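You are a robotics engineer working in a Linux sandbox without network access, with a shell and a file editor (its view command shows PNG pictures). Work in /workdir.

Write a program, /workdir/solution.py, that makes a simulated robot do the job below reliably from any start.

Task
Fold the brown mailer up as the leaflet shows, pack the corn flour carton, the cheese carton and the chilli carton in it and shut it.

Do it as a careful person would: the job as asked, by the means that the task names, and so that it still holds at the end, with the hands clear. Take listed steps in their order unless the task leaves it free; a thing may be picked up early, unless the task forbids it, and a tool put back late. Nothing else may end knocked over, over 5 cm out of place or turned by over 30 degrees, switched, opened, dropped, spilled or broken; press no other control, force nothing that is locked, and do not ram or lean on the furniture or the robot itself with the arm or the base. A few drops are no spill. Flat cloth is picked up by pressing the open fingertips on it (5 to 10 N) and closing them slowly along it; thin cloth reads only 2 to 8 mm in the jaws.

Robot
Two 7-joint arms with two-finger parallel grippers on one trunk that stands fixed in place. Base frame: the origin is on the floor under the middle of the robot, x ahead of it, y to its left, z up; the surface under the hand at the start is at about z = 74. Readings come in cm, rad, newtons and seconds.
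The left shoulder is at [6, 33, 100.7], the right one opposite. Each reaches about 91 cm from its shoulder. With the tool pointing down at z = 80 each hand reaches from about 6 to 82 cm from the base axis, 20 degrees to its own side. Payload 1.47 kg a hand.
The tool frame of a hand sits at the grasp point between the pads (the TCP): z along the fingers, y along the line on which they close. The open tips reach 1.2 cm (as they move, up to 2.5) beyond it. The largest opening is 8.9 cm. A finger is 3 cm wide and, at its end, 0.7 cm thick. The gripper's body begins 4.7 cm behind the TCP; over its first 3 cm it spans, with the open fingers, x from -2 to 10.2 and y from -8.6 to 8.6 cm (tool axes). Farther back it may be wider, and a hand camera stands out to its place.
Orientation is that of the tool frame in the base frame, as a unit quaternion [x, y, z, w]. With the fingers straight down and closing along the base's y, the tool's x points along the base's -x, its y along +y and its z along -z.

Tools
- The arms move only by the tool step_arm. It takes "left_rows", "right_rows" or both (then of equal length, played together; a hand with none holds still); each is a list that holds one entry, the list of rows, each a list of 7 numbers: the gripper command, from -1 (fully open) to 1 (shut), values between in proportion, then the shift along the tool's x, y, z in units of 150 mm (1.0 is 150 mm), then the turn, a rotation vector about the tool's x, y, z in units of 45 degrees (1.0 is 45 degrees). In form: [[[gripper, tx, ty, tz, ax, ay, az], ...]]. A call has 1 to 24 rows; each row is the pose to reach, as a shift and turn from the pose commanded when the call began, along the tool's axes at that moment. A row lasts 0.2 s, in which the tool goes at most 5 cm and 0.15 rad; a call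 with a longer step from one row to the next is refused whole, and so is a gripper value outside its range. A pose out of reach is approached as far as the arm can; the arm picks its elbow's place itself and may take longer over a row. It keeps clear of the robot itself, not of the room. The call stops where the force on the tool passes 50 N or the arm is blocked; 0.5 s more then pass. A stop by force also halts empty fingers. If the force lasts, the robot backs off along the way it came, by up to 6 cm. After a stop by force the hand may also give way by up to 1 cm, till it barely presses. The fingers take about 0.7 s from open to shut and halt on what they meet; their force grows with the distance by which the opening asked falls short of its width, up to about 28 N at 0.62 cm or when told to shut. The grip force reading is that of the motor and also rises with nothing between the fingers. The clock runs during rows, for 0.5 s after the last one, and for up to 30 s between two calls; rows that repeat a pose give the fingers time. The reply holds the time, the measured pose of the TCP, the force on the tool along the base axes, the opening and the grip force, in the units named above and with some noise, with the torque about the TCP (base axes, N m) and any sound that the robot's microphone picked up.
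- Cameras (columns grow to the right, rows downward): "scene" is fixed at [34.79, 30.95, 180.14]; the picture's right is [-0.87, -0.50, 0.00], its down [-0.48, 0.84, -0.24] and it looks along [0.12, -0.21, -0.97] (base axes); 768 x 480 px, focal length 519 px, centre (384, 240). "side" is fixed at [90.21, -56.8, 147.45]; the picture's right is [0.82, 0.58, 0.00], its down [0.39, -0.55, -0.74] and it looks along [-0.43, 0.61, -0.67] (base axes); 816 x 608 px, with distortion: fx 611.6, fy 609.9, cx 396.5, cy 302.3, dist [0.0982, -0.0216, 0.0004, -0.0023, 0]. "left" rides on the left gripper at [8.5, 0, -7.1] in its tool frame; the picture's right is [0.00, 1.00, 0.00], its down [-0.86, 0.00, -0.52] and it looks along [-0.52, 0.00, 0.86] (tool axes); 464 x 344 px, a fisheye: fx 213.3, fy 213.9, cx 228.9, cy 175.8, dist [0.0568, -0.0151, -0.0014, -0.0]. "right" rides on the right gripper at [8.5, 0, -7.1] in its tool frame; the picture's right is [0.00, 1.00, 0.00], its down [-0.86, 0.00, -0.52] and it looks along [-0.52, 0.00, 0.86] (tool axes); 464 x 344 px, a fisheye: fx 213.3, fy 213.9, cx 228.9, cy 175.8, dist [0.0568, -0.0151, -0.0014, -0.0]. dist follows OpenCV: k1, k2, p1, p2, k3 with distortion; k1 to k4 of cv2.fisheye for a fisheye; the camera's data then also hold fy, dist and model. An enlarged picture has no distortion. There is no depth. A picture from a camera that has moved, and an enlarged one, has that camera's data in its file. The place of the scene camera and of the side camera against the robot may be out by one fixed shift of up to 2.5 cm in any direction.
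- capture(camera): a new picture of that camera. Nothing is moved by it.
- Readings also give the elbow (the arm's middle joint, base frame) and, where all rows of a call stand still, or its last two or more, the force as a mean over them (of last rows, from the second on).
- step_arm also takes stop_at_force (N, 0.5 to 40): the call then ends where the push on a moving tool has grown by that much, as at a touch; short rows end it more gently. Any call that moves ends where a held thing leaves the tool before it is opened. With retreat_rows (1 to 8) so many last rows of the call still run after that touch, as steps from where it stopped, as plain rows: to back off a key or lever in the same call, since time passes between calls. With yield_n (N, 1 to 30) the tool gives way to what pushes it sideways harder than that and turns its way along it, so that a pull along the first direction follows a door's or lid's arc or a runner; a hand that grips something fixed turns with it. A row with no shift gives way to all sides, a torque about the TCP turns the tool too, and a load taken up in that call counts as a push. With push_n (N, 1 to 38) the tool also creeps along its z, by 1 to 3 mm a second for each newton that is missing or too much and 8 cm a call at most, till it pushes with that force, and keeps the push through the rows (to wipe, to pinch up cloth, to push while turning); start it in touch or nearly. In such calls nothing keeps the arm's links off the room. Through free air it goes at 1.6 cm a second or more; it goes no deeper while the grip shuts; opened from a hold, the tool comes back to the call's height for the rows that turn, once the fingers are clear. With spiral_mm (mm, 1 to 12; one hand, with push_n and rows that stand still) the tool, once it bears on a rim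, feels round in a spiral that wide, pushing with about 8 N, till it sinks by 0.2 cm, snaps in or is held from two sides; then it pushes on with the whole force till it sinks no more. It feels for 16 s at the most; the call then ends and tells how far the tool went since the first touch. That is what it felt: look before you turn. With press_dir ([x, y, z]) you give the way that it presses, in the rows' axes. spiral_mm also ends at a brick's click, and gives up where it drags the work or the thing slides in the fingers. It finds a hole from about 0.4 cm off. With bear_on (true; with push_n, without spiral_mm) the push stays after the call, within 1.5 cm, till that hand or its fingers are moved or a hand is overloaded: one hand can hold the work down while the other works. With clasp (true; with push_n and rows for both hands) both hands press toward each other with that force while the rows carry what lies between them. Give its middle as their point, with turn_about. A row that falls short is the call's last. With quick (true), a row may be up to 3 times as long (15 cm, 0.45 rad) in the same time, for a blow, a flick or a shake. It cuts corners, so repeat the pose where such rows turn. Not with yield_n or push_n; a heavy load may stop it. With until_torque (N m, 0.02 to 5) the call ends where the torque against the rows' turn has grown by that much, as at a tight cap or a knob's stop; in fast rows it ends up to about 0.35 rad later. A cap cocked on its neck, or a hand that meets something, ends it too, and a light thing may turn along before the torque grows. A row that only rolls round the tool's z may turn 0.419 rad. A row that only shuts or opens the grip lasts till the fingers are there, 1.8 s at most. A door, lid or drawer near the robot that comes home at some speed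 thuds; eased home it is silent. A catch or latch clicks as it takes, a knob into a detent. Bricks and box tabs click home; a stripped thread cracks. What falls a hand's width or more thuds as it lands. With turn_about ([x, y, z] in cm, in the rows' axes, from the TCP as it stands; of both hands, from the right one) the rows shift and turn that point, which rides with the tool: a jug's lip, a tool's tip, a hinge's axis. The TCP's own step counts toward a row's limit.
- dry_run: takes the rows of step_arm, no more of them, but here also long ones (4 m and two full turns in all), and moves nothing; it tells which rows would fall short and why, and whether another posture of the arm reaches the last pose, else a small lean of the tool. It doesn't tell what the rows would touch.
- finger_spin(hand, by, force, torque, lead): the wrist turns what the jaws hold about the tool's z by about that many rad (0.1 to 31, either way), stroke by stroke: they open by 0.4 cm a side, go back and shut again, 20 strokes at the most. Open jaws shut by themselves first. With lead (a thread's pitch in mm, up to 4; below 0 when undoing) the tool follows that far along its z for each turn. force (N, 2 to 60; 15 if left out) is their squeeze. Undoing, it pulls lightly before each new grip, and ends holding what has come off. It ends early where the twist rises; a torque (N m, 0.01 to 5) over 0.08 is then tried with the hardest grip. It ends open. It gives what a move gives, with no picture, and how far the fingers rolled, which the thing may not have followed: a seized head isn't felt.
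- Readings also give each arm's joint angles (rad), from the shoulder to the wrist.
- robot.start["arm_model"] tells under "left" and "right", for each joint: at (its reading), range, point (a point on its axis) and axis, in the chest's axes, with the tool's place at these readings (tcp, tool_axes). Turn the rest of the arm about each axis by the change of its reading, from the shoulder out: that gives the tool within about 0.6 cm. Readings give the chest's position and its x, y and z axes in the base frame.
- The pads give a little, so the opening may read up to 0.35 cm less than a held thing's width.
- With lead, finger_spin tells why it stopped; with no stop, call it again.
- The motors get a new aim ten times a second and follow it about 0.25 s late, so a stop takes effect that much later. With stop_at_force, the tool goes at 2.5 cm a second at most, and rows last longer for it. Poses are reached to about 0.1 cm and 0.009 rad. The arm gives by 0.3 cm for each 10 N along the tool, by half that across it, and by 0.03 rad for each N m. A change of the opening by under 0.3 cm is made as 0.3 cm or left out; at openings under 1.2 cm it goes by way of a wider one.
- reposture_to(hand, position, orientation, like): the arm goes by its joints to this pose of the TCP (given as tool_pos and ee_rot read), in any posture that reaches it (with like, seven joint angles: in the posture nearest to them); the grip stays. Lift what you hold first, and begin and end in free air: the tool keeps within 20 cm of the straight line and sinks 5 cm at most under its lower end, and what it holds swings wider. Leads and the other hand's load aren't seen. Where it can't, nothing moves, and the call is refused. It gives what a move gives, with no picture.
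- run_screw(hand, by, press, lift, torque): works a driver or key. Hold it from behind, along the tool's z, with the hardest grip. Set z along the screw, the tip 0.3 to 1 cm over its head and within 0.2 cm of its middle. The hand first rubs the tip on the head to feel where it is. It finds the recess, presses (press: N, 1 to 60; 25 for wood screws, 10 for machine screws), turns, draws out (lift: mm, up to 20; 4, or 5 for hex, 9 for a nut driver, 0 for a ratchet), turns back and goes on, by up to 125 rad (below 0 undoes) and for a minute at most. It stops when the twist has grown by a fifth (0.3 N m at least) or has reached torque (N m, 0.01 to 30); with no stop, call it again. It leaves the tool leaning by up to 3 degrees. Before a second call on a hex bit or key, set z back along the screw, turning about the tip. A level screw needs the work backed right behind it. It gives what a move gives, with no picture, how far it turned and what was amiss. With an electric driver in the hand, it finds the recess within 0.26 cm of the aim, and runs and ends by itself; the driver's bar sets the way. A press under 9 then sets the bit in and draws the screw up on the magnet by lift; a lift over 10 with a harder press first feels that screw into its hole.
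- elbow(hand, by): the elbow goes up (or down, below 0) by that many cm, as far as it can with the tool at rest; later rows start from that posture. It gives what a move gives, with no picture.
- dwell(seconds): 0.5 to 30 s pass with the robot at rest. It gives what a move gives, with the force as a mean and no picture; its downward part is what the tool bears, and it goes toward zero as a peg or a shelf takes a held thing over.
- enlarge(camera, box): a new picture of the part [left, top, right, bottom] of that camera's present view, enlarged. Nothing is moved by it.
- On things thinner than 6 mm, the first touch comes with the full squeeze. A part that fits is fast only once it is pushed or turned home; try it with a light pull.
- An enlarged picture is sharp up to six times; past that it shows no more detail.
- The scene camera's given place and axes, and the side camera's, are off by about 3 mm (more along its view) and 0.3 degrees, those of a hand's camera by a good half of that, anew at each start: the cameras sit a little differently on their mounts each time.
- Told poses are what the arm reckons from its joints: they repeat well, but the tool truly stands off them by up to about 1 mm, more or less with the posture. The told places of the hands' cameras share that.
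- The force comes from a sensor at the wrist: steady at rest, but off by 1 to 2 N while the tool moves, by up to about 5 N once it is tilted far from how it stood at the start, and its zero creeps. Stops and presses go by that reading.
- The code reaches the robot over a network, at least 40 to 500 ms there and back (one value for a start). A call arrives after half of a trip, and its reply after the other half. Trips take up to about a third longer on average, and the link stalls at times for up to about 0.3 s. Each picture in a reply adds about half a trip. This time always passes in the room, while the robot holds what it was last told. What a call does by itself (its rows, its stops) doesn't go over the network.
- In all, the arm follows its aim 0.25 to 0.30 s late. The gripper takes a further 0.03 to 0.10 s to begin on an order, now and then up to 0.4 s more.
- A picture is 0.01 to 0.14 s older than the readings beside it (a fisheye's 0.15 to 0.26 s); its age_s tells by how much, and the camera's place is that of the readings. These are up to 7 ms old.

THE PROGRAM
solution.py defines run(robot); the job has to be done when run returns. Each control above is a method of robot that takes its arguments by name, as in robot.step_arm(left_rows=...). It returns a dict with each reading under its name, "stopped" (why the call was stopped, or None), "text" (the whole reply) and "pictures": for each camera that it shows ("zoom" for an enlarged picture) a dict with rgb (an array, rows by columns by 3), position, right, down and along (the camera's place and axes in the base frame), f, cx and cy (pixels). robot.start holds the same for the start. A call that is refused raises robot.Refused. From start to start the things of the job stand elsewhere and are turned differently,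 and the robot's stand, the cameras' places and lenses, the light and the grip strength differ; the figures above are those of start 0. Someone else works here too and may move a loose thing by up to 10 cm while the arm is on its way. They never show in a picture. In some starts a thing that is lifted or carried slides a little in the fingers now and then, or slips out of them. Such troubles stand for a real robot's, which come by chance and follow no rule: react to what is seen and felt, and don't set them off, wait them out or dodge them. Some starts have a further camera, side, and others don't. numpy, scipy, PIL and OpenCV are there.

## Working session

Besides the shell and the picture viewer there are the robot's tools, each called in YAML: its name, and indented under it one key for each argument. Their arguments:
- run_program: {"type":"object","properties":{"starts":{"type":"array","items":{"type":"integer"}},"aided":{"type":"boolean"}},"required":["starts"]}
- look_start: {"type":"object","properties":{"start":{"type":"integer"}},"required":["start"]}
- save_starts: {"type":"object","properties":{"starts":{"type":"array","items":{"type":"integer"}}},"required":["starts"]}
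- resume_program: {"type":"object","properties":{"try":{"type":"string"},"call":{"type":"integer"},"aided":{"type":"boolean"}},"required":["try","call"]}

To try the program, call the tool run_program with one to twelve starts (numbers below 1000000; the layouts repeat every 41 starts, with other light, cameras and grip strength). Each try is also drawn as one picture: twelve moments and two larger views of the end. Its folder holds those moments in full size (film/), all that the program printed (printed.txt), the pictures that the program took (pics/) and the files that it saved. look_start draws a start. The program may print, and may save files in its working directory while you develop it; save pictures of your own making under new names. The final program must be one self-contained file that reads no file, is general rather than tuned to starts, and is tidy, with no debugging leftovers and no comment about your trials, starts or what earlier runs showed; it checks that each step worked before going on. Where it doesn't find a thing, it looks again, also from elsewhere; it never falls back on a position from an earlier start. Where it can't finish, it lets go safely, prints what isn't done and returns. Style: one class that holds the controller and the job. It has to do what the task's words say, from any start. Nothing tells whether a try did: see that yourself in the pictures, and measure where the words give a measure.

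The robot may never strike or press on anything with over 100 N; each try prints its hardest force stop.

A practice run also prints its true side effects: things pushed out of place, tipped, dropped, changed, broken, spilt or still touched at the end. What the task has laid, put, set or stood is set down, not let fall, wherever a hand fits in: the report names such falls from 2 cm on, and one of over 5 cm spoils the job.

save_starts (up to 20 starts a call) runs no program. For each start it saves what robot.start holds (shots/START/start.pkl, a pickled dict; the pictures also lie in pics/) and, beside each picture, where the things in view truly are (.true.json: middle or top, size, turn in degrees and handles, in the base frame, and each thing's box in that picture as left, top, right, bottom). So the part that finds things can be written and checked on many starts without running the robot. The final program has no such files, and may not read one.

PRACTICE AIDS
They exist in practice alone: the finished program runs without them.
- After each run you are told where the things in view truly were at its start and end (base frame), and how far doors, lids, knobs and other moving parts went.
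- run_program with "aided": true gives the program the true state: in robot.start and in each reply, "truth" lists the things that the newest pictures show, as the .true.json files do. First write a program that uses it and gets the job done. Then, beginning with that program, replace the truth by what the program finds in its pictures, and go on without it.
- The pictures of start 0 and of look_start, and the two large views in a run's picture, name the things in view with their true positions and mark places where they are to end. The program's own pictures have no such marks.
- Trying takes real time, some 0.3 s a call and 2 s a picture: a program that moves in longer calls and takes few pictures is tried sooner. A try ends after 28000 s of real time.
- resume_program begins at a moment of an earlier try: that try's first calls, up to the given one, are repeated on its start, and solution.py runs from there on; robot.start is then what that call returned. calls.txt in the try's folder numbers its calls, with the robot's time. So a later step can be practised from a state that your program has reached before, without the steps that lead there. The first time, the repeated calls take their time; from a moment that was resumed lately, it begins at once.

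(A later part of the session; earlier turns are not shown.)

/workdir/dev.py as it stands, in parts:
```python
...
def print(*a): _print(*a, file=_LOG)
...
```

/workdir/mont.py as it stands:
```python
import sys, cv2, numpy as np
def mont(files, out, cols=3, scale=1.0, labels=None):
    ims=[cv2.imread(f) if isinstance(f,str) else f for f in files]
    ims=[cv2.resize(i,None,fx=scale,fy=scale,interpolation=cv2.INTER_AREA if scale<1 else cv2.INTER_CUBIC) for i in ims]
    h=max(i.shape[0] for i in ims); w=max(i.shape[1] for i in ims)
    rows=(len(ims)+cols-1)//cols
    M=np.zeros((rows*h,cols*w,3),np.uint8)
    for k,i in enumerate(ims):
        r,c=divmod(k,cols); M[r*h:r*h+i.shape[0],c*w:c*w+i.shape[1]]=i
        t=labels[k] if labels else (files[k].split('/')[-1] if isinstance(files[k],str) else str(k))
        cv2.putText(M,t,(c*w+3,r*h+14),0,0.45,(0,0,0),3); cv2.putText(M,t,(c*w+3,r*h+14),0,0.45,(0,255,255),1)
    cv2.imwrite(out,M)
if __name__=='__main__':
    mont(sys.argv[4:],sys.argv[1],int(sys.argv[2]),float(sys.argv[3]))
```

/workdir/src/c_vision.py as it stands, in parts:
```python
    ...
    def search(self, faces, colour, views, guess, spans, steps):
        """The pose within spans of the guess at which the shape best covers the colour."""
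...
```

run_program:
  starts: [1,3,12,18]
  aided: true

```text
start 1: the program ran to its end; ended at 817 s after 337 calls; force stops 0; side effects: none; picture: runs/052_start1/film.png
truly, at the start (base frame, cm): brown mailer middle [37.4, 3.9, 74.1], turned -63.0 degrees; corn flour carton middle [51.4, 34.2, 75.0], turned -164.0 degrees; brown mailer inside top [37.8, 4.1, 74.3], turned -63.0 degrees; cheese carton middle [41.0, -23.9, 74.9], turned 165.0 degrees; chilli carton middle [30.5, -31.6, 74.9], turned 166.0 degrees; brown mailer right inner wall middle [47.2, -14.9, 74.1], turned to 0.0 degrees (shut 90.0, open 0.0); brown mailer right wall top middle [45.6, -11.8, 74.1], turned to 0.0 degrees (shut 90.0, open 0.0); brown mailer back wall middle [46.0, 8.4, 74.1], turned to -0.0 degrees (shut 90.0, open 0.0); brown mailer left back ear middle [39.7, 20.2, 74.1], turned to 0.0 degrees (shut 90.0, open 0.0); brown mailer right outer wall middle [43.9, -8.6, 74.1], turned to 0.0 degrees (shut 90.0, open 0.0); brown mailer lid middle [54.4, 12.8, 74.1], turned to -0.0 degrees (shut 90.0, open 0.0); brown mailer left lid wing middle [48.9, 23.6, 74.1], turned to 0.0 degrees (shut 90.0, open 0.0); brown mailer right front ear middle [35.1, -12.3, 74.1], turned to -0.0 degrees (shut 90.0, open 0.0); brown mailer left outer wall middle [30.9, 16.5, 74.1], turned to 0.0 degrees (shut 90.0, open 0.0); brown mailer right back ear middle [52.0, -3.5, 74.1], turned to 0.0 degrees (shut 90.0, open 0.0); brown mailer left wall top middle [29.3, 19.7, 74.1], turned to 0.0 degrees (shut 90.0, open 0.0)
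truly, at the end (base frame, cm): brown mailer middle [44.9, 1.9, 74.1], turned -87.0 degrees; corn flour carton middle [45.5, 8.5, 75.3], turned -177.0 degrees; brown mailer inside top [45.3, 1.9, 74.3], turned -87.0 degrees; cheese carton middle [45.7, -4.5, 75.2], turned -176.0 degrees; chilli carton middle [45.1, 2.0, 75.2], turned -177.0 degrees; brown mailer right lid wing middle [49.8, -7.5, 87.1], turned to 92.1 degrees (shut 90.0, open 0.0); brown mailer tuck flap middle [49.4, 2.1, 94.4], turned to 65.5 degrees (shut 90.0, open 0.0); brown mailer right wall top middle [45.6, -8.6, 80.7], turned to 88.0 degrees (shut 90.0, open 0.0); brown mailer left lid wing middle [50.9, 14.4, 87.0], turned to 0.4 degrees (shut 90.0, open 0.0); brown mailer right outer wall middle [45.6, -9.0, 77.4], turned to 89.6 degrees (shut 90.0, open 0.0); brown mailer right inner wall middle [45.5, -8.2, 77.5], turned to 91.4 degrees (shut 90.0, open 0.0); brown mailer lid middle [51.6, 2.3, 86.9], turned to -3.1 degrees (shut 90.0, open 0.0); brown mailer left wall top middle [44.3, 12.4, 80.6], turned to 92.9 degrees (shut 90.0, open 0.0); brown mailer front wall middle [38.5, 1.5, 77.4], turned to 89.9 degrees (shut 90.0, open 0.0); brown mailer left outer wall middle [44.3, 12.7, 77.4], turned to 89.6 degrees (shut 90.0, open 0.0); brown mailer left inner wall middle [44.3, 12.0, 77.4], turned to 86.5 degrees (shut 90.0, open 0.0)
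truly, parts that move: brown mailer right inner wall turns from 90 (shut) to 0 (open) degrees: 0 at the start, -0.1 to 111.3 on the way, 91.4 at the end; brown mailer right wall top turns from 90 (shut) to 0 (open) degrees: 0 at the start, 0 to 88.1 on the way, 88 at the end; brown mailer back wall turns from 90 (shut) to 0 (open) degrees: -0 at the start, -0 to 137.7 on the way, 90.1 at the end; brown mailer left back ear turns from 90 (shut) to 0 (open) degrees: 0 at the start, -4.8 to 162.2 on the way, 89.6 at the end; brown mailer right outer wall turns from 90 (shut) to 0 (open) degrees: 0 at the start, 0 to 96.2 on the way, 89.6 at the end; brown mailer lid turns from 90 (shut) to 0 (open) degrees: -0 at the start, -20.9 to 13.3 on the way, -3.1 at the end; brown mailer left lid wing turns from 90 (shut) to 0 (open) degrees: 0 at the start, 0 to 3.5 on the way, 0.4 at the end; brown mailer right front ear turns from 90 (shut) to 0 (open) degrees: -0 at the start, -5.9 to 166.4 on the way, 89.6 at the end

start 3: the program ran to its end; ended at 242 s after 141 calls; force stops 0; side effects: none; picture: runs/052_start3/film.png
truly, at the start (base frame, cm): brown mailer middle [42.4, -6.5, 74.1], turned -107.0 degrees; corn flour carton middle [59.8, 26.0, 75.0], turned 57.0 degrees; brown mailer inside top [42.8, -6.6, 74.3], turned -107.0 degrees; cheese carton middle [47.6, -34.3, 74.9], turned -83.0 degrees; chilli carton middle [62.5, -44.9, 74.9], turned 7.0 degrees; brown mailer right inner wall middle [36.3, -26.8, 74.1], turned to 0.0 degrees (shut 90.0, open 0.0); brown mailer right wall top middle [37.4, -23.4, 74.1], turned to 0.0 degrees (shut 90.0, open 0.0); brown mailer right back ear middle [47.7, -22.0, 74.1], turned to 0.0 degrees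 (shut 90.0, open 0.0); brown mailer right outer wall middle [38.4, -20.0, 74.1], turned to 0.0 degrees (shut 90.0, open 0.0); brown mailer left front ear middle [37.1, 9.1, 74.1], turned to -0.0 degrees (shut 90.0, open 0.0); brown mailer left outer wall middle [46.5, 7.1, 74.1], turned to 0.0 degrees (shut 90.0, open 0.0); brown mailer front wall middle [33.2, -3.7, 74.1], turned to 0.0 degrees (shut 90.0, open 0.0); brown mailer right lid wing middle [57.4, -23.6, 74.1], turned to 0.0 degrees (shut 90.0, open 0.0); brown mailer left wall top middle [47.5, 10.5, 74.1], turned to 0.0 degrees (shut 90.0, open 0.0); brown mailer left inner wall middle [48.5, 13.9, 74.1], turned to 0.0 degrees (shut 90.0, open 0.0); brown mailer right front ear middle [29.5, -16.5, 74.1], turned to -0.0 degrees (shut 90.0, open 0.0)
truly, at the end (base frame, cm): brown mailer middle [45.6, 1.5, 74.2], turned -93.0 degrees; corn flour carton middle [59.8, 38.0, 75.0], turned 20.0 degrees; brown mailer inside top [46.0, 1.5, 74.3], turned -93.0 degrees; cheese carton middle [47.6, -34.3, 74.9], turned -83.0 degrees; chilli carton middle [62.5, -44.9, 74.9], turned 7.0 degrees; brown mailer left inner wall middle [46.5, 22.7, 74.2], turned to -0.0 degrees (shut 90.0, open 0.0); brown mailer right inner wall middle [44.7, -19.7, 74.2], turned to -0.0 degrees (shut 90.0, open 0.0); brown mailer left wall top middle [46.4, 19.2, 74.2], turned to 0.1 degrees (shut 90.0, open 0.0); brown mailer right wall top middle [44.8, -16.2, 74.2], turned to 0.1 degrees (shut 90.0, open 0.0); brown mailer left outer wall middle [46.2, 15.6, 74.2], turned to 0.1 degrees (shut 90.0, open 0.0); brown mailer right outer wall middle [45.0, -12.6, 74.2], turned to 0.0 degrees (shut 90.0, open 0.0); brown mailer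 left front ear middle [36.7, 15.3, 74.2], turned to 0.0 degrees (shut 90.0, open 0.0); brown mailer right front ear middle [35.5, -11.4, 74.2], turned to 0.0 degrees (shut 90.0, open 0.0); brown mailer left back ear middle [55.7, 14.4, 74.3], turned to 0.0 degrees (shut 90.0, open 0.0); brown mailer right back ear middle [54.5, -12.3, 74.3], turned to 0.0 degrees (shut 90.0, open 0.0); brown mailer right lid wing middle [63.4, -11.4, 77.8], turned to 12.6 degrees (shut 90.0, open 0.0)
truly, parts that move: brown mailer right inner wall turns from 90 (shut) to 0 (open) degrees: 0 at the start, 0 to 0 on the way, -0 at the end; brown mailer right wall top turns from 90 (shut) to 0 (open) degrees: 0 at the start, 0 to 0.1 on the way, 0.1 at the end; brown mailer right back ear turns from 90 (shut) to 0 (open) degrees: 0 at the start, 0 to 0 on the way, 0 at the end; brown mailer right outer wall turns from 90 (shut) to 0 (open) degrees: 0 at the start, 0 to 0 on the way, 0 at the end; brown mailer left front ear turns from 90 (shut) to 0 (open) degrees: -0 at the start, -0 to -0 on the way, 0 at the end; brown mailer left outer wall turns from 90 (shut) to 0 (open) degrees: 0 at the start, 0 to 0.1 on the way, 0.1 at the end; brown mailer front wall turns from 90 (shut) to 0 (open) degrees: 0 at the start, 0 to 0 on the way, 0 at the end; brown mailer right lid wing turns from 90 (shut) to 0 (open) degrees: 0 at the start, 0 to 15.4 on the way, 12.6 at the end

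start 12: the program ran to its end; ended at 358 s after 161 calls; force stops 0; side effects: none; picture: runs/052_start12/film.png
truly, at the start (base frame, cm): brown mailer middle [47.6, -5.0, 74.1], turned -103.0 degrees; corn flour carton middle [51.3, 31.9, 75.0], turned 40.0 degrees; brown mailer inside top [47.9, -5.1, 74.3], turned -103.0 degrees; cheese carton middle [46.0, -37.6, 74.9], turned -8.0 degrees; chilli carton middle [75.0, -25.9, 74.9], turned 178.0 degrees; brown mailer right inner wall middle [42.7, -25.7, 74.1], turned to 0.0 degrees (shut 90.0, open 0.0); brown mailer right wall top middle [43.5, -22.2, 74.1], turned to 0.0 degrees (shut 90.0, open 0.0); brown mailer right back ear middle [53.8, -20.2, 74.1], turned to 0.0 degrees (shut 90.0, open 0.0); brown mailer right outer wall middle [44.3, -18.8, 74.1], turned to 0.0 degrees (shut 90.0, open 0.0); brown mailer right lid wing middle [63.5, -21.3, 74.1], turned to 0.0 degrees (shut 90.0, open 0.0); brown mailer right front ear middle [35.2, -15.9, 74.1], turned to -0.0 degrees (shut 90.0, open 0.0); brown mailer left front ear middle [41.4, 10.2, 74.1], turned to -0.0 degrees (shut 90.0, open 0.0); brown mailer back wall middle [57.0, -7.2, 74.1], turned to -0.0 degrees (shut 90.0, open 0.0); brown mailer front wall middle [38.2, -2.8, 74.1], turned to 0.0 degrees (shut 90.0, open 0.0); brown mailer left outer wall middle [50.8, 8.7, 74.1], turned to 0.0 degrees (shut 90.0, open 0.0); brown mailer lid middle [66.2, -9.4, 74.1], turned to -0.0 degrees (shut 90.0, open 0.0)
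truly, at the end (base frame, cm): brown mailer middle [48.0, 0.7, 74.1], turned -90.0 degrees; corn flour carton middle [51.1, 38.0, 75.0], turned 20.0 degrees; brown mailer inside top [48.4, 0.7, 74.3], turned -90.0 degrees; cheese carton middle [46.0, -37.6, 74.9], turned -8.0 degrees; chilli carton middle [69.0, -34.2, 74.9], turned 160.0 degrees; brown mailer right front ear middle [43.4, -10.0, 78.0], turned to 87.6 degrees (shut 90.0, open 0.0); brown mailer front wall middle [40.6, 0.6, 77.2], turned to 71.6 degrees (shut 90.0, open 0.0); brown mailer right outer wall middle [48.0, -13.4, 74.2], turned to 0.5 degrees (shut 90.0, open 0.0); brown mailer right back ear middle [53.0, -10.2, 78.1], turned to 81.9 degrees (shut 90.0, open 0.0); brown mailer right wall top middle [48.0, -17.0, 74.2], turned to 0.1 degrees (shut 90.0, open 0.0); brown mailer left inner wall middle [48.0, 21.9, 74.2], turned to 0.1 degrees (shut 90.0, open 0.0); brown mailer right inner wall middle [48.0, -20.6, 74.3], turned to -0.0 degrees (shut 90.0, open 0.0); brown mailer left wall top middle [48.0, 18.3, 74.2], turned to -0.1 degrees (shut 90.0, open 0.0); brown mailer right lid wing middle [59.2, -11.5, 86.1], turned to 1.3 degrees (shut 90.0, open 0.0); brown mailer left lid wing middle [59.1, 12.8, 86.1], turned to 1.4 degrees (shut 90.0, open 0.0); brown mailer back wall middle [55.6, 0.7, 77.2], turned to 67.7 degrees (shut 90.0, open 0.0)
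truly, parts that move: brown mailer right inner wall turns from 90 (shut) to 0 (open) degrees: 0 at the start, 0 to 0 on the way, -0 at the end; brown mailer right wall top turns from 90 (shut) to 0 (open) degrees: 0 at the start, 0 to 0.1 on the way, 0.1 at the end; brown mailer right back ear turns from 90 (shut) to 0 (open) degrees: 0 at the start, -4.7 to 159.5 on the way, 81.9 at the end; brown mailer right outer wall turns from 90 (shut) to 0 (open) degrees: 0 at the start, 0 to 0.7 on the way, 0.5 at the end; brown mailer right lid wing turns from 90 (shut) to 0 (open) degrees: 0 at the start, -1.6 to 6.8 on the way, 1.3 at the end; brown mailer right front ear turns from 90 (shut) to 0 (open) degrees: -0 at the start, -5.1 to 169.2 on the way, 87.6 at the end; brown mailer left front ear turns from 90 (shut) to 0 (open) degrees: -0 at the start, -5.1 to 172 on the way, 89.3 at the end; brown mailer back wall turns from 90 (shut) to 0 (open) degrees: -0 at the start, -0 to 137.4 on the way, 67.7 at the end

start 18: the program ran to its end; ended at 789 s after 302 calls; force stops 0; side effects: none; picture: runs/052_start18/film.png
truly, at the start (base frame, cm): brown mailer middle [56.8, -7.9, 74.1], turned -103.0 degrees; corn flour carton middle [66.6, 30.0, 75.0], turned -110.0 degrees; brown mailer inside top [57.2, -8.0, 74.3], turned -103.0 degrees; cheese carton middle [49.0, -44.7, 74.9], turned 32.0 degrees; chilli carton middle [65.8, -32.1, 74.9], turned -26.0 degrees; brown mailer left front ear middle [50.4, 7.2, 74.1], turned to -0.0 degrees (shut 90.0, open 0.0); brown mailer right inner wall middle [52.2, -28.7, 74.1], turned to 0.0 degrees (shut 90.0, open 0.0); brown mailer front wall middle [47.4, -5.9, 74.1], turned to 0.0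 degrees (shut 90.0, open 0.0); brown mailer right wall top middle [53.0, -25.2, 74.1], turned to 0.0 degrees (shut 90.0, open 0.0); brown mailer right outer wall middle [53.7, -21.7, 74.1], turned to 0.0 degrees (shut 90.0, open 0.0); brown mailer right front ear middle [44.6, -18.9, 74.1], turned to -0.0 degrees (shut 90.0, open 0.0); brown mailer left outer wall middle [59.9, 5.8, 74.1], turned to 0.0 degrees (shut 90.0, open 0.0); brown mailer left wall top middle [60.7, 9.3, 74.1], turned to 0.0 degrees (shut 90.0, open 0.0); brown mailer right back ear middle [63.2, -23.1, 74.1], turned to 0.0 degrees (shut 90.0, open 0.0); brown mailer left inner wall middle [61.4, 12.8, 74.1], turned to 0.0 degrees (shut 90.0, open 0.0)
truly, at the end (base frame, cm): brown mailer right wall top middle [52.1, -13.2, 80.6], turned to 91.7 degrees (shut 90.0, open 0.0); brown mailer left wall top middle [52.8, 7.8, 80.6], turned to 93.7 degrees (shut 90.0, open 0.0); brown mailer right outer wall middle [52.1, -13.6, 77.4], turned to 89.6 degrees (shut 90.0, open 0.0); brown mailer left outer wall middle [52.8, 8.1, 77.4], turned to 89.6 degrees (shut 90.0, open 0.0); brown mailer right lid wing middle [52.1, -12.4, 78.0], turned to 89.1 degrees (shut 90.0, open 0.0); brown mailer left lid wing middle [52.8, 7.0, 78.0], turned to 90.0 degrees (shut 90.0, open 0.0); brown mailer right inner wall middle [52.1, -12.8, 77.4], turned to 87.6 degrees (shut 90.0, open 0.0); brown mailer left inner wall middle [52.8, 7.4, 77.4], turned to 85.7 degrees (shut 90.0, open 0.0); brown mailer lid middle [52.5, -2.7, 80.4], turned to 90.9 degrees (shut 90.0, open 0.0); brown mailer front wall middle [46.0, -2.5, 77.4], turned to 89.2 degrees (shut 90.0, open 0.0); brown mailer tuck flap middle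 [46.3, -2.5, 77.3], turned to 88.7 degrees (shut 90.0, open 0.0); brown mailer back wall middle [58.8, -2.9, 77.4], turned to 91.2 degrees (shut 90.0, open 0.0)
truly, parts that move: brown mailer left front ear turns from 90 (shut) to 0 (open) degrees: -0 at the start, -5.4 to 162.7 on the way, 89.6 at the end; brown mailer right inner wall turns from 90 (shut) to 0 (open) degrees: 0 at the start, -0.1 to 109.9 on the way, 87.6 at the end; brown mailer front wall turns from 90 (shut) to 0 (open) degrees: 0 at the start, 0 to 136.7 on the way, 89.2 at the end; brown mailer right wall top turns from 90 (shut) to 0 (open) degrees: 0 at the start, 0 to 93.4 on the way, 91.7 at the end; brown mailer right outer wall turns from 90 (shut) to 0 (open) degrees: 0 at the start, 0 to 96.7 on the way, 89.6 at the end; brown mailer right front ear turns from 90 (shut) to 0 (open) degrees: -0 at the start, -5.4 to 162.1 on the way, 89.6 at the end; brown mailer left outer wall turns from 90 (shut) to 0 (open) degrees: 0 at the start, 0 to 90.7 on the way, 89.6 at the end; brown mailer left wall top turns from 90 (shut) to 0 (open) degrees: 0 at the start, -0.2 to 99.2 on the way, 93.7 at the end
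```

```bash
cd /workdir && ./sm.py 052
```

```text
== 052_start1
<0@0> 
edge 20.25 [ 37.4 4. -62.3] {'corn flour': array([51.2, 34. , 16.5]), 'cheese': array([ 41.2, -23.8, -15. ]), 'chilli': array([ 30.5, -31.6, 166.2])}
<1@3> <2@36> HL <3@51> <4@75> BW85 L8 BW36 FW28 <5@92> <6@110> FW72 BW71 <7@123> FW58 RFE88 BW54 FW75 RBE84 LFE91 LBE85 <8@149> BW68 LOW43 <9@175> HL HL click#190 BW88 FW91 RWT88 <10@196> RIW91 ROW90 RBE90 click#207 LIW86 <11@215> LOW90 LWT93 corn -2.25 true(-2.5,0.2,z75.3,-1) corn -6.5 true(-6.6,0.3,z75.3,0) <12@241> chee 2.0 true(2.0,0.3,z75.2,-1) chee 6.5 true(6.4,0.3,z75.2,0) <13@277> chil 0.0 true(-0.1,0.2,z75.2,-1) <14@297> 
#310 crease_wing:995 r:[25.3 -1.9 21. ] F[ 0.2 -0. 0.1] w0.52 ['right hand out of reach, approached as far as the arm can: row 14 (row 14: joint 1, 5 at i', 'SHORT right 1.8cm 16deg j[ 3. -0.4 -2.8 1.6 -3.1 -1
RLW92 TF66 
#315 pinch_front:848 r:[ 7.2 -6.6 6.2] F[0.2 0.1 0.1] w5.96 ['right hand out of reach, approached as far as the arm can: row 16 (row 16: joint 1, 5 at i', 'SHORT right 3.4cm 1deg j[ 3.1 -0.5 -2.5 2. -3. -0.6 1
#316 pinch_front:849 r:[ 6.9 -6.6 5.3] F[0.3 0.1 0.3] w5.4 ['right hand out of reach, approached as far as the arm can: row 2 (row 2: joint 1, 5 at its', 'SHORT right 2.5cm 1deg j[ 3.1 -0.5 -2.5 2. -3. -0.6 1.
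#319 pinch_front:854 r:[18.7 -4.8 18.4] F[0.3 0.2 0.4] w1.53 ['right hand out of reach, approached as far as the arm can: row 8 (row 8: joint 1, 5 at its', 'SHORT right 7.9cm 43deg j[ 3. -0.3 -2.6 1.8 -3.1 -1.
L-3 
#321 pinch_front:848 r:[ 7.2 -6.6 6.1] F[0.5 0.2 0.2] w5.96 ['right hand out of reach, approached as far as the arm can: row 12 (row 12: joint 1, 5 at i', 'SHORT right 3.3cm 1deg j[ 3.1 -0.5 -2.5 2. -3.1 -0.6 
#322 pinch_front:849 r:[ 7. -6.6 5.1] F[0.3 0.2 0.3] w5.45 ['right hand out of reach, approached as far as the arm can: row 2 (row 2: joint 1, 5 at its', 'SHORT right 2.3cm 0deg j[ 3.1 -0.5 -2.5 2. -3.1 -0.6 1
#325 pinch_front:854 r:[18.8 -4.8 18.4] F[ 0.2 -0. 0.1] w1.55 ['right hand out of reach, approached as far as the arm can: row 8 (row 8: joint 1, 5 at its', 'SHORT right 7.9cm 43deg j[ 3. -0.3 -2.6 1.8 -3.1 -1
#327 pinch_front:848 r:[ 7.5 -6.4 6.9] F[0.3 0.2 0.1] w6.01 ['right hand out of reach, approached as far as the arm can: row 11 (row 11: joint 1, 5 at i', 'SHORT right 4.2cm 1deg j[ 3.1 -0.5 -2.5 2. -3. -0.6 1
#328 pinch_front:849 r:[ 7.2 -6.5 6. ] F[ 0.3 -0. 0.3] w5.47 ['right hand out of reach, approached as far as the arm can: row 2 (row 2: joint 1, 5 at its', 'SHORT right 3.2cm 0deg j[ 3.1 -0.5 -2.5 2. -3. -0.6 
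#331 pinch_front:854 r:[18.9 -4.7 18.8] F[-0.1 0.3 0. ] w1.53 ['right hand out of reach, approached as far as the arm can: row 8 (row 8: joint 1, 5 at its', 'SHORT right 7.6cm 43deg j[ 3. -0.3 -2.6 1.8 -3.1 -1
FAILED RuntimeError('the front wall could not be gripped')
[fail #333] M44.9,1.9,-87 FW=90 LIW=86 LOW=90 LWT=93 L=-3 RBE=90 RFE=90 RIW=91 RLW=92 ROW=90 RWT=88 TF=66
== 052_start12
<0@0> 
edge 35.0 [ 47.5 -4.9 -103.3] {'corn flour': array([51.2, 31.8, 39.8]), 'cheese': array([ 46.1, -37.5, -7.2]), 'chilli': array([ 75.2, -26.1, -5.5])}
<1@3> <2@25> <3@33> <4@90> BW85 L7 BW35 FW28 <5@107> <6@112> FW71 BW70 <7@125> FW57 RFE88 BW52 FW75 RBE82 LFE89 LBE85 <8@151> 
#155 raise_side:880 l:[27.1 -1. 14.1] F[-0.3 -0.1 -0.3] w0.0 ['the left forearm leant on something, up to 19 N', 'in row 14 (left hand): the arm was blocked (forearm on something outside); the commanded pose i
FAILED RuntimeError('stopped in row 14 (left hand): the arm was blocked (forearm on something outside); the commanded pose is now the measured one')
[fail #157] M48.0,0.7,-90 BW=68 FW=75 LFE=89 RBE=82 RFE=88
#158 let_go:1074 l:[27.1 -1. 14.1] F[-0.2 0.1 -0.3] w0.99 ['the left forearm leant on something, up to 10 N']
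#159 let_go:1075 l:[26.9 -1.6 14.7] F[-0.1 -0. -0.2] w0.99 ['the left forearm leant on something, up to 52 N', 'in row 3 (left hand): the arm was blocked (forearm on something outside); the commanded pose is n
The left hand could not draw back: stopped in row 3 (left hand): the arm was blocked (forearm on something outside); the commanded pose is now the measured one
#160 let_go:1074 r:[ 5.4 -7.1 2.9] F[ 0.1 0.3 -0.1] w1.29 ['the left forearm leant on something, up to 19 N']
#161 let_go:1075 r:[ 8.2 -9.1 10.2] F[-0. -0.1 -0.3] w1.29 ['the left forearm leant on something, up to 24 N']
== 052_start18
<0@0> 
edge 40.0 [ 57. -8.3 -102.6] {'corn flour': array([66.8, 29.6, 68.2]), 'cheese': array([ 49. , -45. , 31.8]), 'chilli': array([ 66. , -32.6, -26.6])}
<1@4> <2@26> <3@34> <4@63> BW84 L6 BW35 FW28 <5@80> <6@85> 
#86 let_up:646 l:[ 5.1 -0.6 11.7] F[-0.4 -0.1 -0.6] w0.0 ['SHORT left 1.8cm 1deg j[ 0.4 0.3 0.2 1.9 -0.2 0.9 -2.5]']
FW72 BW70 <7@98> FW58 RFE85 BW52 FW75 RBE82 LFE85 LBE84 <8@124> BW67 LOW43 ROW42 <9@150> click#162 BW87 FW90 LOW31 L-3 RIW88 RWT92 HL <10@170> ROW90 RBE90 
#175 start_roll:908 l:[21.3 0. 5.3] F[14.5 -1. 5.8] w0.0 r:[ 6. -6.5 3. ] F[10.6 -1.1 2.3] w0.32 ['SHORT left 1.1cm 1deg j[ 1.9 -1.4 -1.8 2.1 -0.8 0.8 -2.7]']
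click#181 
#184 lock_side:931 l:[10.6 -2. 8.4] F[-0.9 -0.5 -1.6] w2.52 ['SHORT left 1.8cm 2deg j[ 2.5 -0.4 -2. 2.3 -1.2 0.6 -1.7]']
LIW86 <11@189> LBE90 LOW90 LWT94 corn -2.25 true(-1.9,0.4,z75.3,0) corn -6.5 true(-6.3,0.4,z75.3,0) <12@215> chee 2.5 true(2.3,-0.1,z75.2,0) chee 6.75 true(6.8,-0.1,z75.2,0) <13@241> chil 0.25 true(0.3,-0.1,z75.2,0) <14@261> RLW88 <15@288> LLW90 
[end #302] M52.5,-2.7,-92 BW=91 FW=89 LFE=90 LIW=86 LLW=90 LOW=90 LWT=94 L=91 RBE=90 RFE=90 RIW=88 RLW=89 ROW=90 RWT=92 TF=89
DONE #302 t=787 real=1231
== 052_start3
<0@0> 
edge 29.75 [ 42.3 -6.6 -106.8] {'corn flour': array([59.9, 25.9, 56. ]), 'cheese': array([ 47.6, -34.7, -83.4]), 'chilli': array([ 62.5, -45.5, 5.8])}
<1@4> <2@15> <3@29> HL RLW15 
loc#64 err -0.2,0.0,0 sh0.76 B~19 | M45.5,1.6,-93 BW=3 L=22
loc#87 err -0.2,0.0,0 sh0.77 B~24 | M45.5,1.6,-93 RLW=14
loc#91 err -0.1,0.1,-1 sh0.70 B~24 | M45.6,1.5,-92 BW=6 L=27
loc#115 err -0.1,-0.0,-1 sh0.76 B~20 | M45.6,1.5,-92 BW=4 L=24
FAILED RuntimeError('the lid could not be lifted off the table')
[fail #137] M45.6,1.5,-93 RLW=13
```

```bash
cd /workdir && ls runs/052_start12/film runs/052_start12/pics | tail -22; grep -n "" runs/052_start12/full.txt | tail -14 | cut -c1-330; grep -n "" runs/052_start1/full.txt | sed -n '/#298/,/#311/p' | cut -c1-400
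```

```text
135_right.json
135_right.png
147_right.json
147_right.png
156_right.json
156_right.png
162_right.json
162_right.png
168_right.json
168_right.png
169_right.json
169_right.png
175_left.json
175_left.png
181_left.json
181_left.png
186_left.json
186_left.png
192_scene.json
192_scene.png
193_side.json
193_side.png
117:   #144 fold_ear:808 l:[21.  -3.7 10.8] F[-0.2  0.2 -0.6] w0.0 
118:   #145 fold_ears:823 l:[26. -3. 22.] F[-0.   0.2 -0.4] w0.0 
119:   #147 fold_ear:806 l:[14.1 11.1  0.3] F[ 1.4 -0.9  4.3] w0.0 
120:   #148 fold_ear:807 l:[6.4 6.7 3.3] F[ 0.3 -0.6  0.5] w0.0 
121:   #149 fold_ear:808 l:[21.   5.1 11.5] F[-0.3  0.2 -0.4] w0.0 
122:   #150 fold_ears:823 l:[26. -3. 22.] F[ 0.4  0.1 -0.4] w0.0 
123:   #152 right_back_wall:835 l:[11.2 15.4  5.8] F[1.6 1.  1.1] w0.0 
124:   #153 right_back_wall:836 l:[11.2  6.3 10.1] F[ 5.   1.8 -0.1] w0.0 r:[ 5.6 -7.2  2.9] F[ 4.4 -1.3  2.3] w0.33 
125:   #154 right_back_wall:837 l:[21.2 11.5 15.1] F[-0.   0.1 -0.5] w0.0 
126:   #155 raise_side:880 l:[27.1 -1.  14.1] F[-0.3 -0.1 -0.3] w0.0 ['the left forearm leant on something, up to 19 N', 'in row 14 (left hand): the arm was blocked (forearm on something outside); the commanded pose is now t', 'SHORT left 12.7cm 7deg j[ 1.4 -1.4 -1.5  2.3 -0.7  1.1 -2.6]']
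127:   #158 let_go:1074 l:[27.1 -1.  14.1] F[-0.2  0.1 -0.3] w0.99 ['the left forearm leant on something, up to 10 N']
128:   #159 let_go:1075 l:[26.9 -1.6 14.7] F[-0.1 -0.  -0.2] w0.99 ['the left forearm leant on something, up to 52 N', 'in row 3 (left hand): the arm was blocked (forearm on something outside); the commanded pose is now th', 'SHORT left 7.8cm 2deg j[ 1.4 -1.4 -1.5  2.3 -0.6  1.1 -2.6]']
129:   #160 let_go:1074 r:[ 5.4 -7.1  2.9] F[ 0.1  0.3 -0.1] w1.29 ['the left forearm leant on something, up to 19 N']
130:   #161 let_go:1075 r:[ 8.2 -9.1 10.2] F[-0.  -0.1 -0.3] w1.29 ['the left forearm leant on something, up to 24 N']
```

```bash
cd /workdir && sed -n '/#29 /,/#66 /p' runs/052_start3/full.txt | cut -c1-120; grep "loc#" runs/052_start3/log.txt
```

```text
  loc#17 err -0.1,-0.0,0 sh0.91  | M42.4,-6.5,-107 
  loc#23 err -0.1,-0.0,0 sh0.98  | M45.7,1.0,-94 
  loc#29 err -0.0,-0.0,-0 sh0.99  | M45.5,1.7,-91 
  loc#33 err -0.0,0.0,-0 sh0.88  | M45.6,1.7,-91 
  loc#60 err -0.2,-0.1,0 sh0.84 B~19 | M45.4,1.7,-93 RLW=15
  loc#64 err -0.2,0.0,0 sh0.76 B~19 | M45.5,1.6,-93 BW=3 L=22
  loc#87 err -0.2,0.0,0 sh0.77 B~24 | M45.5,1.6,-93 RLW=14
  loc#91 err -0.1,0.1,-1 sh0.70 B~24 | M45.6,1.5,-92 BW=6 L=27
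  loc#111 err -0.1,-0.1,0 sh0.84 B~21 | M45.5,1.6,-93 RLW=13
  loc#115 err -0.1,-0.0,-1 sh0.76 B~20 | M45.6,1.5,-92 BW=4 L=24
  loc#135 err -0.2,-0.1,0 sh0.81 B~20 | M45.6,1.5,-93 RLW=13
```

```bash
cd /workdir && sed -n 22,62p runs/052_start3/full.txt | cut -c1-130;  tail -32 runs/052_start1/full.txt | head -14 | cut -c1-420; python3 mont.py /tmp/m.png 2 0.8 runs/052_start12/pics/192_scene.png runs/052_start12/pics/193_side.png
```

```text
   #36 peel:674 l:[ 1.8  0.5 -0.9] F[ 2.4 -5.7 21. ] w8.96 r:[11.5 20.5 -1. ] F[-0.4 -0.4  0.8] w8.89 
   #37 peel:681 l:[ 1.8  0.5 -0.9] F[ 2.3 -5.6 21. ] w8.96 r:[11.3 20.  -1. ] F[0.3 0.4 1.8] w8.89 
   #38 peel:681 l:[ 1.8  0.5 -0.9] F[ 2.4 -5.8 20.9] w8.96 r:[11.2 19.8 -1. ] F[1.1 0.1 2.1] w8.89 
   #39 peel:681 l:[ 1.8  0.5 -0.9] F[ 2.5 -5.7 20.9] w8.96 r:[11.1 19.6 -1. ] F[ 0.1 -0.3  0.2] w8.89 
   #40 peel:681 l:[ 1.8  0.5 -0.9] F[ 2.4 -5.7 21. ] w8.96 r:[11.1 19.4 -1. ] F[0.1 2.3 0.5] w8.89 
   #41 peel:681 l:[ 1.8  0.5 -0.9] F[ 2.5 -5.8 21.2] w8.96 r:[11.  19.3 -1. ] F[ 0.   4.6 -0.2] w8.89 
   #42 peel:681 l:[ 1.8  0.5 -0.9] F[ 2.4 -5.9 21.1] w8.96 r:[11.  19.1 -1. ] F[ 0.4  6.  -0.2] w8.89 
   #43 peel:686 l:[ 1.8  0.5 -0.9] F[ 2.4 -6.1 21.2] w8.96 r:[11.  18.6  2.6] F[1.  5.7 0.5] w8.89 
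   #44 peel:686 l:[ 1.8  0.5 -0.9] F[ 2.5 -6.1 21.1] w8.96 r:[11.  17.5  6. ] F[0.9 4.1 0.7] w8.89 
   #45 peel:686 l:[ 1.8  0.5 -0.9] F[ 2.6 -5.8 21. ] w8.96 r:[11.  15.7  9.2] F[-0.2 -0.3  0. ] w8.89 
   #46 peel:691 l:[ 1.8  0.5 -0.9] F[ 2.4 -5.8 20.9] w8.96 r:[11.  17.7 11.1] F[-0.2 -0.5 -0.5] w8.89 
   #47 scoop_lid:703 l:[ 1.8  0.5 -0.9] F[ 2.4 -5.5 20.5] w8.96 r:[14.5 21.2 -0.2] F[-0.7 -0.7  0.1] w8.89 
   #48 scoop_lid:706 l:[ 1.8  0.5 -0.9] F[ 2.4 -5.8 20.8] w8.96 r:[14.5 20.4 -0.3] F[-0.1 -0.5  0.1] w8.89 
   #49 scoop_lid:706 l:[ 1.8  0.5 -0.9] F[ 2.5 -5.7 20.9] w8.96 r:[14.5 20.3 -0.4] F[-0.4 -0.3  0.1] w8.89 
   #50 scoop_lid:706 l:[ 1.8  0.5 -0.9] F[ 2.5 -5.8 20.9] w8.96 r:[14.5 20.1 -0.4] F[0.2 0.5 0.6] w8.89 
   #51 scoop_lid:706 l:[ 1.8  0.5 -0.9] F[ 2.5 -5.8 20.8] w8.96 r:[14.5 19.9 -0.4] F[-0.1  3.4  0.4] w8.89 
   #52 scoop_lid:711 l:[ 1.8  0.5 -0.9] F[ 3.5 -4.7 20.7] w9.06 r:[10.9  2.  13.2] F[-0.7 -1.4  0. ] w8.89 
   #53 scoop_lid:712 l:[ 1.8  0.5 -0.9] F[ 3.4 -4.9 20.9] w9.06 r:[11.8  6.4 14. ] F[-0.4 -1.5  0.3] w0.0 
   #54 raise_lid:659 l:[ 1.8  0.5 -0.9] F[ 3.5 -4.4 20.3] w9.06 r:[15.8  6.4 22. ] F[-0.5 -1.2  0. ] w0.0 
   #55 raise_lid:660 l:[ 1.8  0.5 -0.9] F[ 3.4 -5.3 21.1] w9.06 r:[26. -3. 22.] F[-0.4 -0.6  0.3] w0.0 
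   #57 let_up:646 l:[ 1.9 -0.5 12. ] F[ 0.5 -0.  -0.6] w8.89 ['HELD-LEFT']
   #58 let_up:647 l:[26. -3. 22.] F[ 0.2 -0.1  0.1] w0.0 
   #61 bear_on:207 l:[ 2.   0.5 -0.3] F[-0.1  0.1  0.2] w8.89 
   #62 bear_on:208 l:[ 1.8  0.6 -0.9] F[ 3.  -5.8 21.8] w8.96 
   #63 raise_lid:654 l:[ 1.8  0.6 -0.9] F[ 2.9 -5.7 21.5] w8.96 r:[26. -3. 22.] F[-0.2 -0.4  0. ] w0.0 
   #66 peel:672 l:[ 1.8  0.5 -0.9] F[ 3.  -5.7 21.6] w8.96 r:[11.5 20.6 -0.2] F[-0.6 -1.5  1.1] w8.89 
   #67 peel:674 l:[ 1.8  0.5 -0.9] F[ 3.  -5.6 21.3] w8.96 r:[11.4 20.6 -0.4] F[ 0.2 -1.2  1.3] w8.89 
   #68 peel:681 l:[ 1.8  0.5 -0.9] F[ 3.1 -5.6 21.5] w8.96 r:[11.3 20.  -0.4] F[-0.9 -0.1  1.1] w8.89 
   #69 peel:681 l:[ 1.8  0.5 -0.9] F[ 3.  -5.7 21.6] w8.96 r:[11.2 19.8 -0.4] F[-0.1 -0.5  0.9] w8.89 
   #70 peel:681 l:[ 1.8  0.5 -0.9] F[ 3.1 -5.5 21.6] w8.96 r:[11.1 19.6 -0.4] F[-0.3 -0.6  0.6] w8.89 
   #71 peel:681 l:[ 1.8  0.5 -0.9] F[ 3.  -5.6 21.5] w8.96 r:[11.1 19.4 -0.4] F[-0.3 -0.4  0.7] w8.89 
   #72 peel:681 l:[ 1.8  0.5 -0.9] F[ 3.1 -5.6 21.5] w8.96 r:[11.  19.2 -0.4] F[-0.4 -1.1  1.2] w8.89 
   #73 peel:681 l:[ 1.8  0.5 -0.9] F[ 3.  -5.6 21.6] w8.96 r:[10.9 19.  -0.4] F[-0.2 -0.5  0.6] w8.89 
   #74 peel:681 l:[ 1.8  0.5 -0.9] F[ 3.2 -5.5 21.5] w8.96 r:[10.9 18.9 -0.4] F[-0.2 -0.8  0.2] w8.89 
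   #75 peel:681 l:[ 1.8  0.5 -0.9] F[ 3.1 -5.6 21.5] w8.96 r:[10.8 18.7 -0.4] F[0.7 0.5 0.6] w8.89 
   #76 peel:681 l:[ 1.8  0.5 -0.9] F[ 3.2 -6.  21.8] w8.96 r:[10.7 18.5 -0.4] F[0.7 1.8 1.4] w8.89 
   #77 peel:681 l:[ 1.8  0.5 -0.9] F[ 3.1 -5.9 21.7] w8.96 r:[10.7 18.4 -0.4] F[1.2 2.7 1.7] w8.89 
   #78 peel:681 l:[ 1.8  0.5 -0.9] F[ 3.2 -6.2 21.9] w8.96 r:[10.6 18.2 -0.4] F[1.8 4.2 2. ] w8.89 
   #79 peel:681 l:[ 1.8  0.5 -0.9] F[ 3.  -5.9 21.7] w8.96 r:[10.6 18.1 -0.4] F[2.  5.7 2.6] w8.93 
   #80 peel:686 l:[ 1.8  0.5 -0.9] F[ 2.9 -5.7 21.4] w8.96 r:[10.6 17.6  3. ] F[-0.2 -0.5 -0.3] w8.89 
   #81 peel:691 l:[ 1.8  0.5 -0.9] F[ 3.1 -5.4 21.6] w8.96 r:[10.5 19.6  4.9] F[-0.3 -0.5  0.6] w8.89 
   #300 pinch_front:849 l:[ 6.  -6.4  3. ] F[0.9 0.8 0.9] w0.28 
   #302 crease_tuck:971 r:[ 5.   6.4 22.3] F[0.4 0.7 0.5] w6.01 
   #303 crease_tuck:972 r:[ 5.   6.4 22.3] F[ 0.2 -0.1  0.4] w0.28 
   #304 crease_tuck:975 l:[ 6.1 -6.3  3. ] F[-1.4  2.9  0.8] w0.28 r:[ 5.   9.4 17. ] F[-0.5  0.4  8.7] w0.32 
   #305 crease_tuck:976 r:[ 5.   2.5 20. ] F[0.7 0.3 0.7] w3.0 
   #306 crease_tuck:977 r:[10.7 -0.4 21.6] F[0.4 0.6 0.4] w3.0 
   #307 crease_wing:992 r:[13.3  8.8 12.9] F[0.8 0.3 0.2] w0.0 
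   #308 crease_wing:993 l:[ 6.1 -6.3  3. ] F[ 4.1 -1.2  1.6] w0.32 r:[ 5.8  6.  12.9] F[3.3 1.4 0.6] w0.97 
   #309 crease_wing:994 r:[20.3  5.1 15.9] F[ 0.3 -0.   0.1] w4.0 
   #310 crease_wing:995 r:[25.3 -1.9 21. ] F[ 0.2 -0.   0.1] w0.52 ['right hand out of reach, approached as far as the arm can: row 14 (row 14: joint 1, 5 at i', 'SHORT right 1.8cm 16deg j[ 3.  -0.4 -2.8  1.6 -3.1 -1.3  0.3]']
   #311 let_go_front:858 l:[ 6.1 -6.3  3. ] F[-0.2  1.2 -0.3] w4.0 
   #312 let_go_front:859 l:[ 9.2 -6.3 11.8] F[ 0.2  1.2 -0.3] w4.0 
   #313 crease_flaps:1007 l:[26. -3. 22.] F[-0.   0.6 -0.5] w0.0 
   #315 pinch_front:848 r:[ 7.2 -6.6  6.2] F[0.2 0.1 0.1] w5.96 ['right hand out of reach, approached as far as the arm can: row 16 (row 16: joint 1, 5 at i', 'SHORT right 3.4cm 1deg j[ 3.1 -0.5 -2.5  2.  -3.  -0.6  1.9]']
```

View /tmp/m.png

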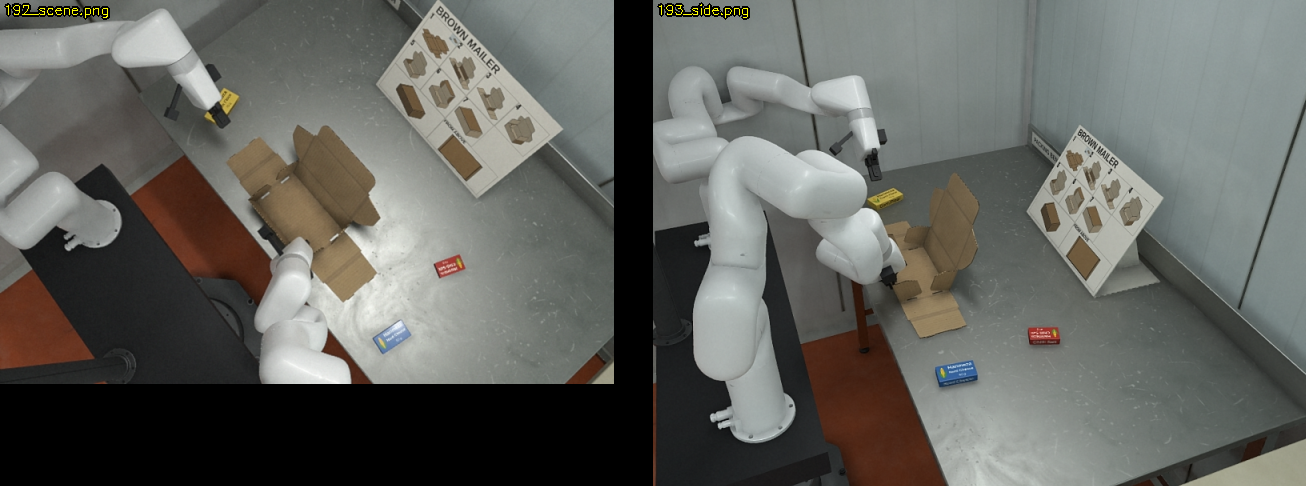

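```bash
cd /workdir && for r in 051_start2 051_start14 052_start1 052_start12 052_start18 052_start3; do echo "== $r"; grep -E "peel:|scoop_lid:" runs/$r/full.txt | python3 -c "
import sys,re
out=[]
L=[l for l in sys.stdin]
for i,l in enumerate(L):
    m=re.search(r'(\w+):(\d+) .*r:\[(.*?)\] F\[(.*?)\] w([\d.]+)',l); p=[float(x) for x in m[3].split()]; f=[float(x) for x in m[4].split()]
    nxt=re.search(r':(\d+) ',L[i+1])[1] if i+1<len(L) else ''
    if nxt==m[2] and p[2]<1.5: continue
    out.append(f'{m[1][0]}{m[2]}({p[1]},{p[2]})F{f[1]},{f[2]}'+(f' w{m[5]}\n' if float(m[5])<1 else ''))
print(' '.join(out))
"; grep "loc#" runs/$r/log.txt | grep -E "L=" | head -3 | cut -c1-120; done
```

```text
== 051_start2
p657(20.6,-0.2)F-0.5,-0.2 p659(20.6,-1.1)F-0.9,0.4 p666(19.1,-1.1)F6.8,-0.1 p671(18.6,2.5)F6.8,1.0 p671(17.5,6.0)F6.3,0.7 p671(15.7,9.1)F5.7,1.9 p671(13.3,11.8)F5.1,3.5 p676(15.3,13.8)F-0.6,-0.2 s688(21.2,-0.2)F-0.8,-0.3 s691(19.9,-0.4)F2.5,0.2 s696(2.0,13.2)F1.1,0.3 s697(6.4,14.0)F1.4,2.6 w0.31

  loc#76 err 0.1,-0.3,0 sh0.99 B~87 L~2 | M40.4,2.0,-92 BW=86 L=4
  loc#84 err 0.1,-0.3,0 sh0.98 B~84 L~4 F~25 | M40.2,2.1,-93 BW=82 L=7
  loc#191 err 0.2,0.2,-0 sh0.92 L~-8 | M46.4,2.1,-85 BW=86 FW=90 LBE=87 LFE=91 LOW=42 L=-3 RWT=91
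== 051_start14
p657(20.6,-0.2)F-0.2,0.2 p659(20.5,-1.0)F-0.0,0.4 p666(18.9,-1.0)F7.3,-0.2 p671(18.4,2.5)F7.7,1.1 p671(17.3,5.9)F5.9,0.6 p671(15.5,9.0)F5.5,1.5 p671(13.1,11.7)F4.6,2.7 p676(15.3,13.6)F-0.4,0.1 s688(21.2,-0.2)F-0.2,0.1 s691(19.5,-0.5)F5.0,0.6 s696(2.0,12.8)F0.9,0.1 s697(6.4,13.6)F0.9,1.8 w0.27

  loc#70 err 0.1,-0.4,-0 sh0.99 B~85 L~3 | M51.0,-2.0,-89 BW=84 L=6
  loc#78 err 0.1,-0.5,0 sh0.94 B~82 L~5 F~25 | M50.9,-2.0,-90 tilt1 BW=82 L=7
  loc#171 err 0.1,-0.2,-1 sh0.90 L~-7 | M52.5,-2.2,-85 BW=87 FW=91 LBE=79 LFE=86 LOW=30 L=-3 RIW=86
== 052_start1
p672(20.6,-0.2)F0.1,0.0 p674(20.6,-0.9)F0.2,0.1 p681(19.3,-0.9)F6.0,-0.4 p686(18.8,2.7)F5.7,0.2 p686(17.6,6.2)F4.7,0.1 p686(15.8,9.4)F4.3,0.8 p686(13.4,12.1)F4.0,1.8 p691(15.3,14.1)F-0.1,-0.1 s703(21.2,-0.2)F-0.0,0.1 s706(19.9,-0.4)F3.3,0.3 s711(2.0,13.2)F1.4,0.8 s712(6.4,14.0)F1.7,2.8 w0.32

  loc#78 err 0.1,0.1,0 sh0.95 B~88 L~1 | M35.7,2.1,-88 BW=85 L=5
  loc#86 err 0.1,0.1,1 sh0.96 B~85 L~4 F~26 | M35.3,2.1,-89 BW=82 L=8
  loc#320 err 0.1,0.2,1 sh0.90 L~-2 T~64 RW~89 | M44.9,1.9,-87 FW=90 LWT=93 L=-3 RBE=90 RFE=90 RIW=91 RLW=92 ROW=90 RWT=
== 052_start12
p672(20.6,-0.2)F0.3,-0.1 p674(20.4,-0.9)F-0.0,0.1 p681(19.4,-0.9)F6.4,-0.2 p686(18.9,2.8)F6.6,-0.1 p686(17.8,6.3)F4.5,-0.6 p686(15.9,9.4)F0.1,-0.3 p691(18.0,11.4)F0.7,0.0 s703(21.2,-0.2)F0.3,-0.3 s706(18.5,-0.7)F0.3,-0.3 p672(20.6,-0.2)F0.4,-0.4 p674(20.6,-0.9)F-0.3,0.3 p681(19.3,-0.9)F7.3,-0.3 p686(18.8,2.7)F7.5,0.4 p686(17.7,6.2)F6.2,0.5 p686(15.8,9.4)F5.1,0.8 p686(13.4,12.1)F4.3,1.6 p691(15.3,14.0)F-0.1,-0.7 s703(21.2,-0.2)F-0.0,-0.4 s706(19.9,-0.4)F4.3,0.1 s711(2.0,13.2)F1.2,0.8 s712(6.4,14.0)F1.8,2.3 w0.33

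  loc#93 err -0.0,-0.3,-0 sh0.99 B~86 L~3 | M47.4,1.1,-92 BW=85 L=5
  loc#101 err 0.1,-0.3,1 sh0.98 B~84 L~4 F~25 | M47.2,1.0,-93 tilt1 BW=82 L=7
== 052_start18
p672(20.6,-0.2)F-0.3,-0.1 p674(20.6,-0.9)F-0.1,0.1 p681(18.8,-0.9)F7.1,-0.3 p686(18.2,2.6)F7.0,0.6 p686(17.1,6.0)F6.1,0.4 p686(15.4,9.0)F5.3,1.5 p686(13.0,11.7)F4.4,2.1 p691(15.1,13.7)F-0.1,0.0 s703(21.2,-0.2)F-0.1,0.0 s706(19.5,-0.5)F3.8,0.4 s711(2.0,12.8)F2.8,0.7 s712(6.4,13.6)F2.7,1.5 w0.29

  loc#66 err 0.3,-0.1,-0 sh0.94 B~86 L~3 | M51.5,-3.2,-92 BW=84 L=6
  loc#74 err 0.3,-0.1,0 sh0.98 B~83 L~5 F~25 | M51.2,-3.2,-93 tilt1 BW=81 L=8
  loc#167 err 0.2,-0.3,0 sh0.84 L~-6 | M53.1,-3.1,-90 BW=87 FW=90 LBE=85 LFE=85 LOW=31 L=-3 RIW=88 RWT=92
== 052_start3
p672(20.6,-0.2)F-0.5,0.2 p674(20.5,-1.0)F-0.4,0.8 p681(19.1,-1.0)F6.0,-0.2 p686(18.6,2.6)F5.7,0.5 p686(17.5,6.0)F4.1,0.7 p686(15.7,9.2)F-0.3,0.0 p691(17.7,11.1)F-0.5,-0.5 s703(21.2,-0.2)F-0.7,0.1 s706(19.9,-0.4)F3.4,0.4 s711(2.0,13.2)F-1.4,0.0 s712(6.4,14.0)F-1.5,0.3 w0.0
 p672(20.6,-0.2)F-1.5,1.1 p674(20.6,-0.4)F-1.2,1.3 p681(18.1,-0.4)F5.7,2.6 p686(17.6,3.0)F-0.5,-0.3 p691(19.6,4.9)F-0.5,0.6 p672(20.6,-0.2)F-0.7,1.0 p674(20.5,-0.3)F-1.1,1.3 p681(18.2,-0.4)F3.5,1.6 p672(20.6,-0.2)F-0.9,0.5 p674(20.6,-0.1)F-0.8,0.8 p681(18.2,-0.1)F3.1,1.7
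  loc#64 err -0.2,0.0,0 sh0.76 B~19 | M45.5,1.6,-93 BW=3 L=22
  loc#91 err -0.1,0.1,-1 sh0.70 B~24 | M45.6,1.5,-92 BW=6 L=27
  loc#115 err -0.1,-0.0,-1 sh0.76 B~20 | M45.6,1.5,-92 BW=4 L=24
```

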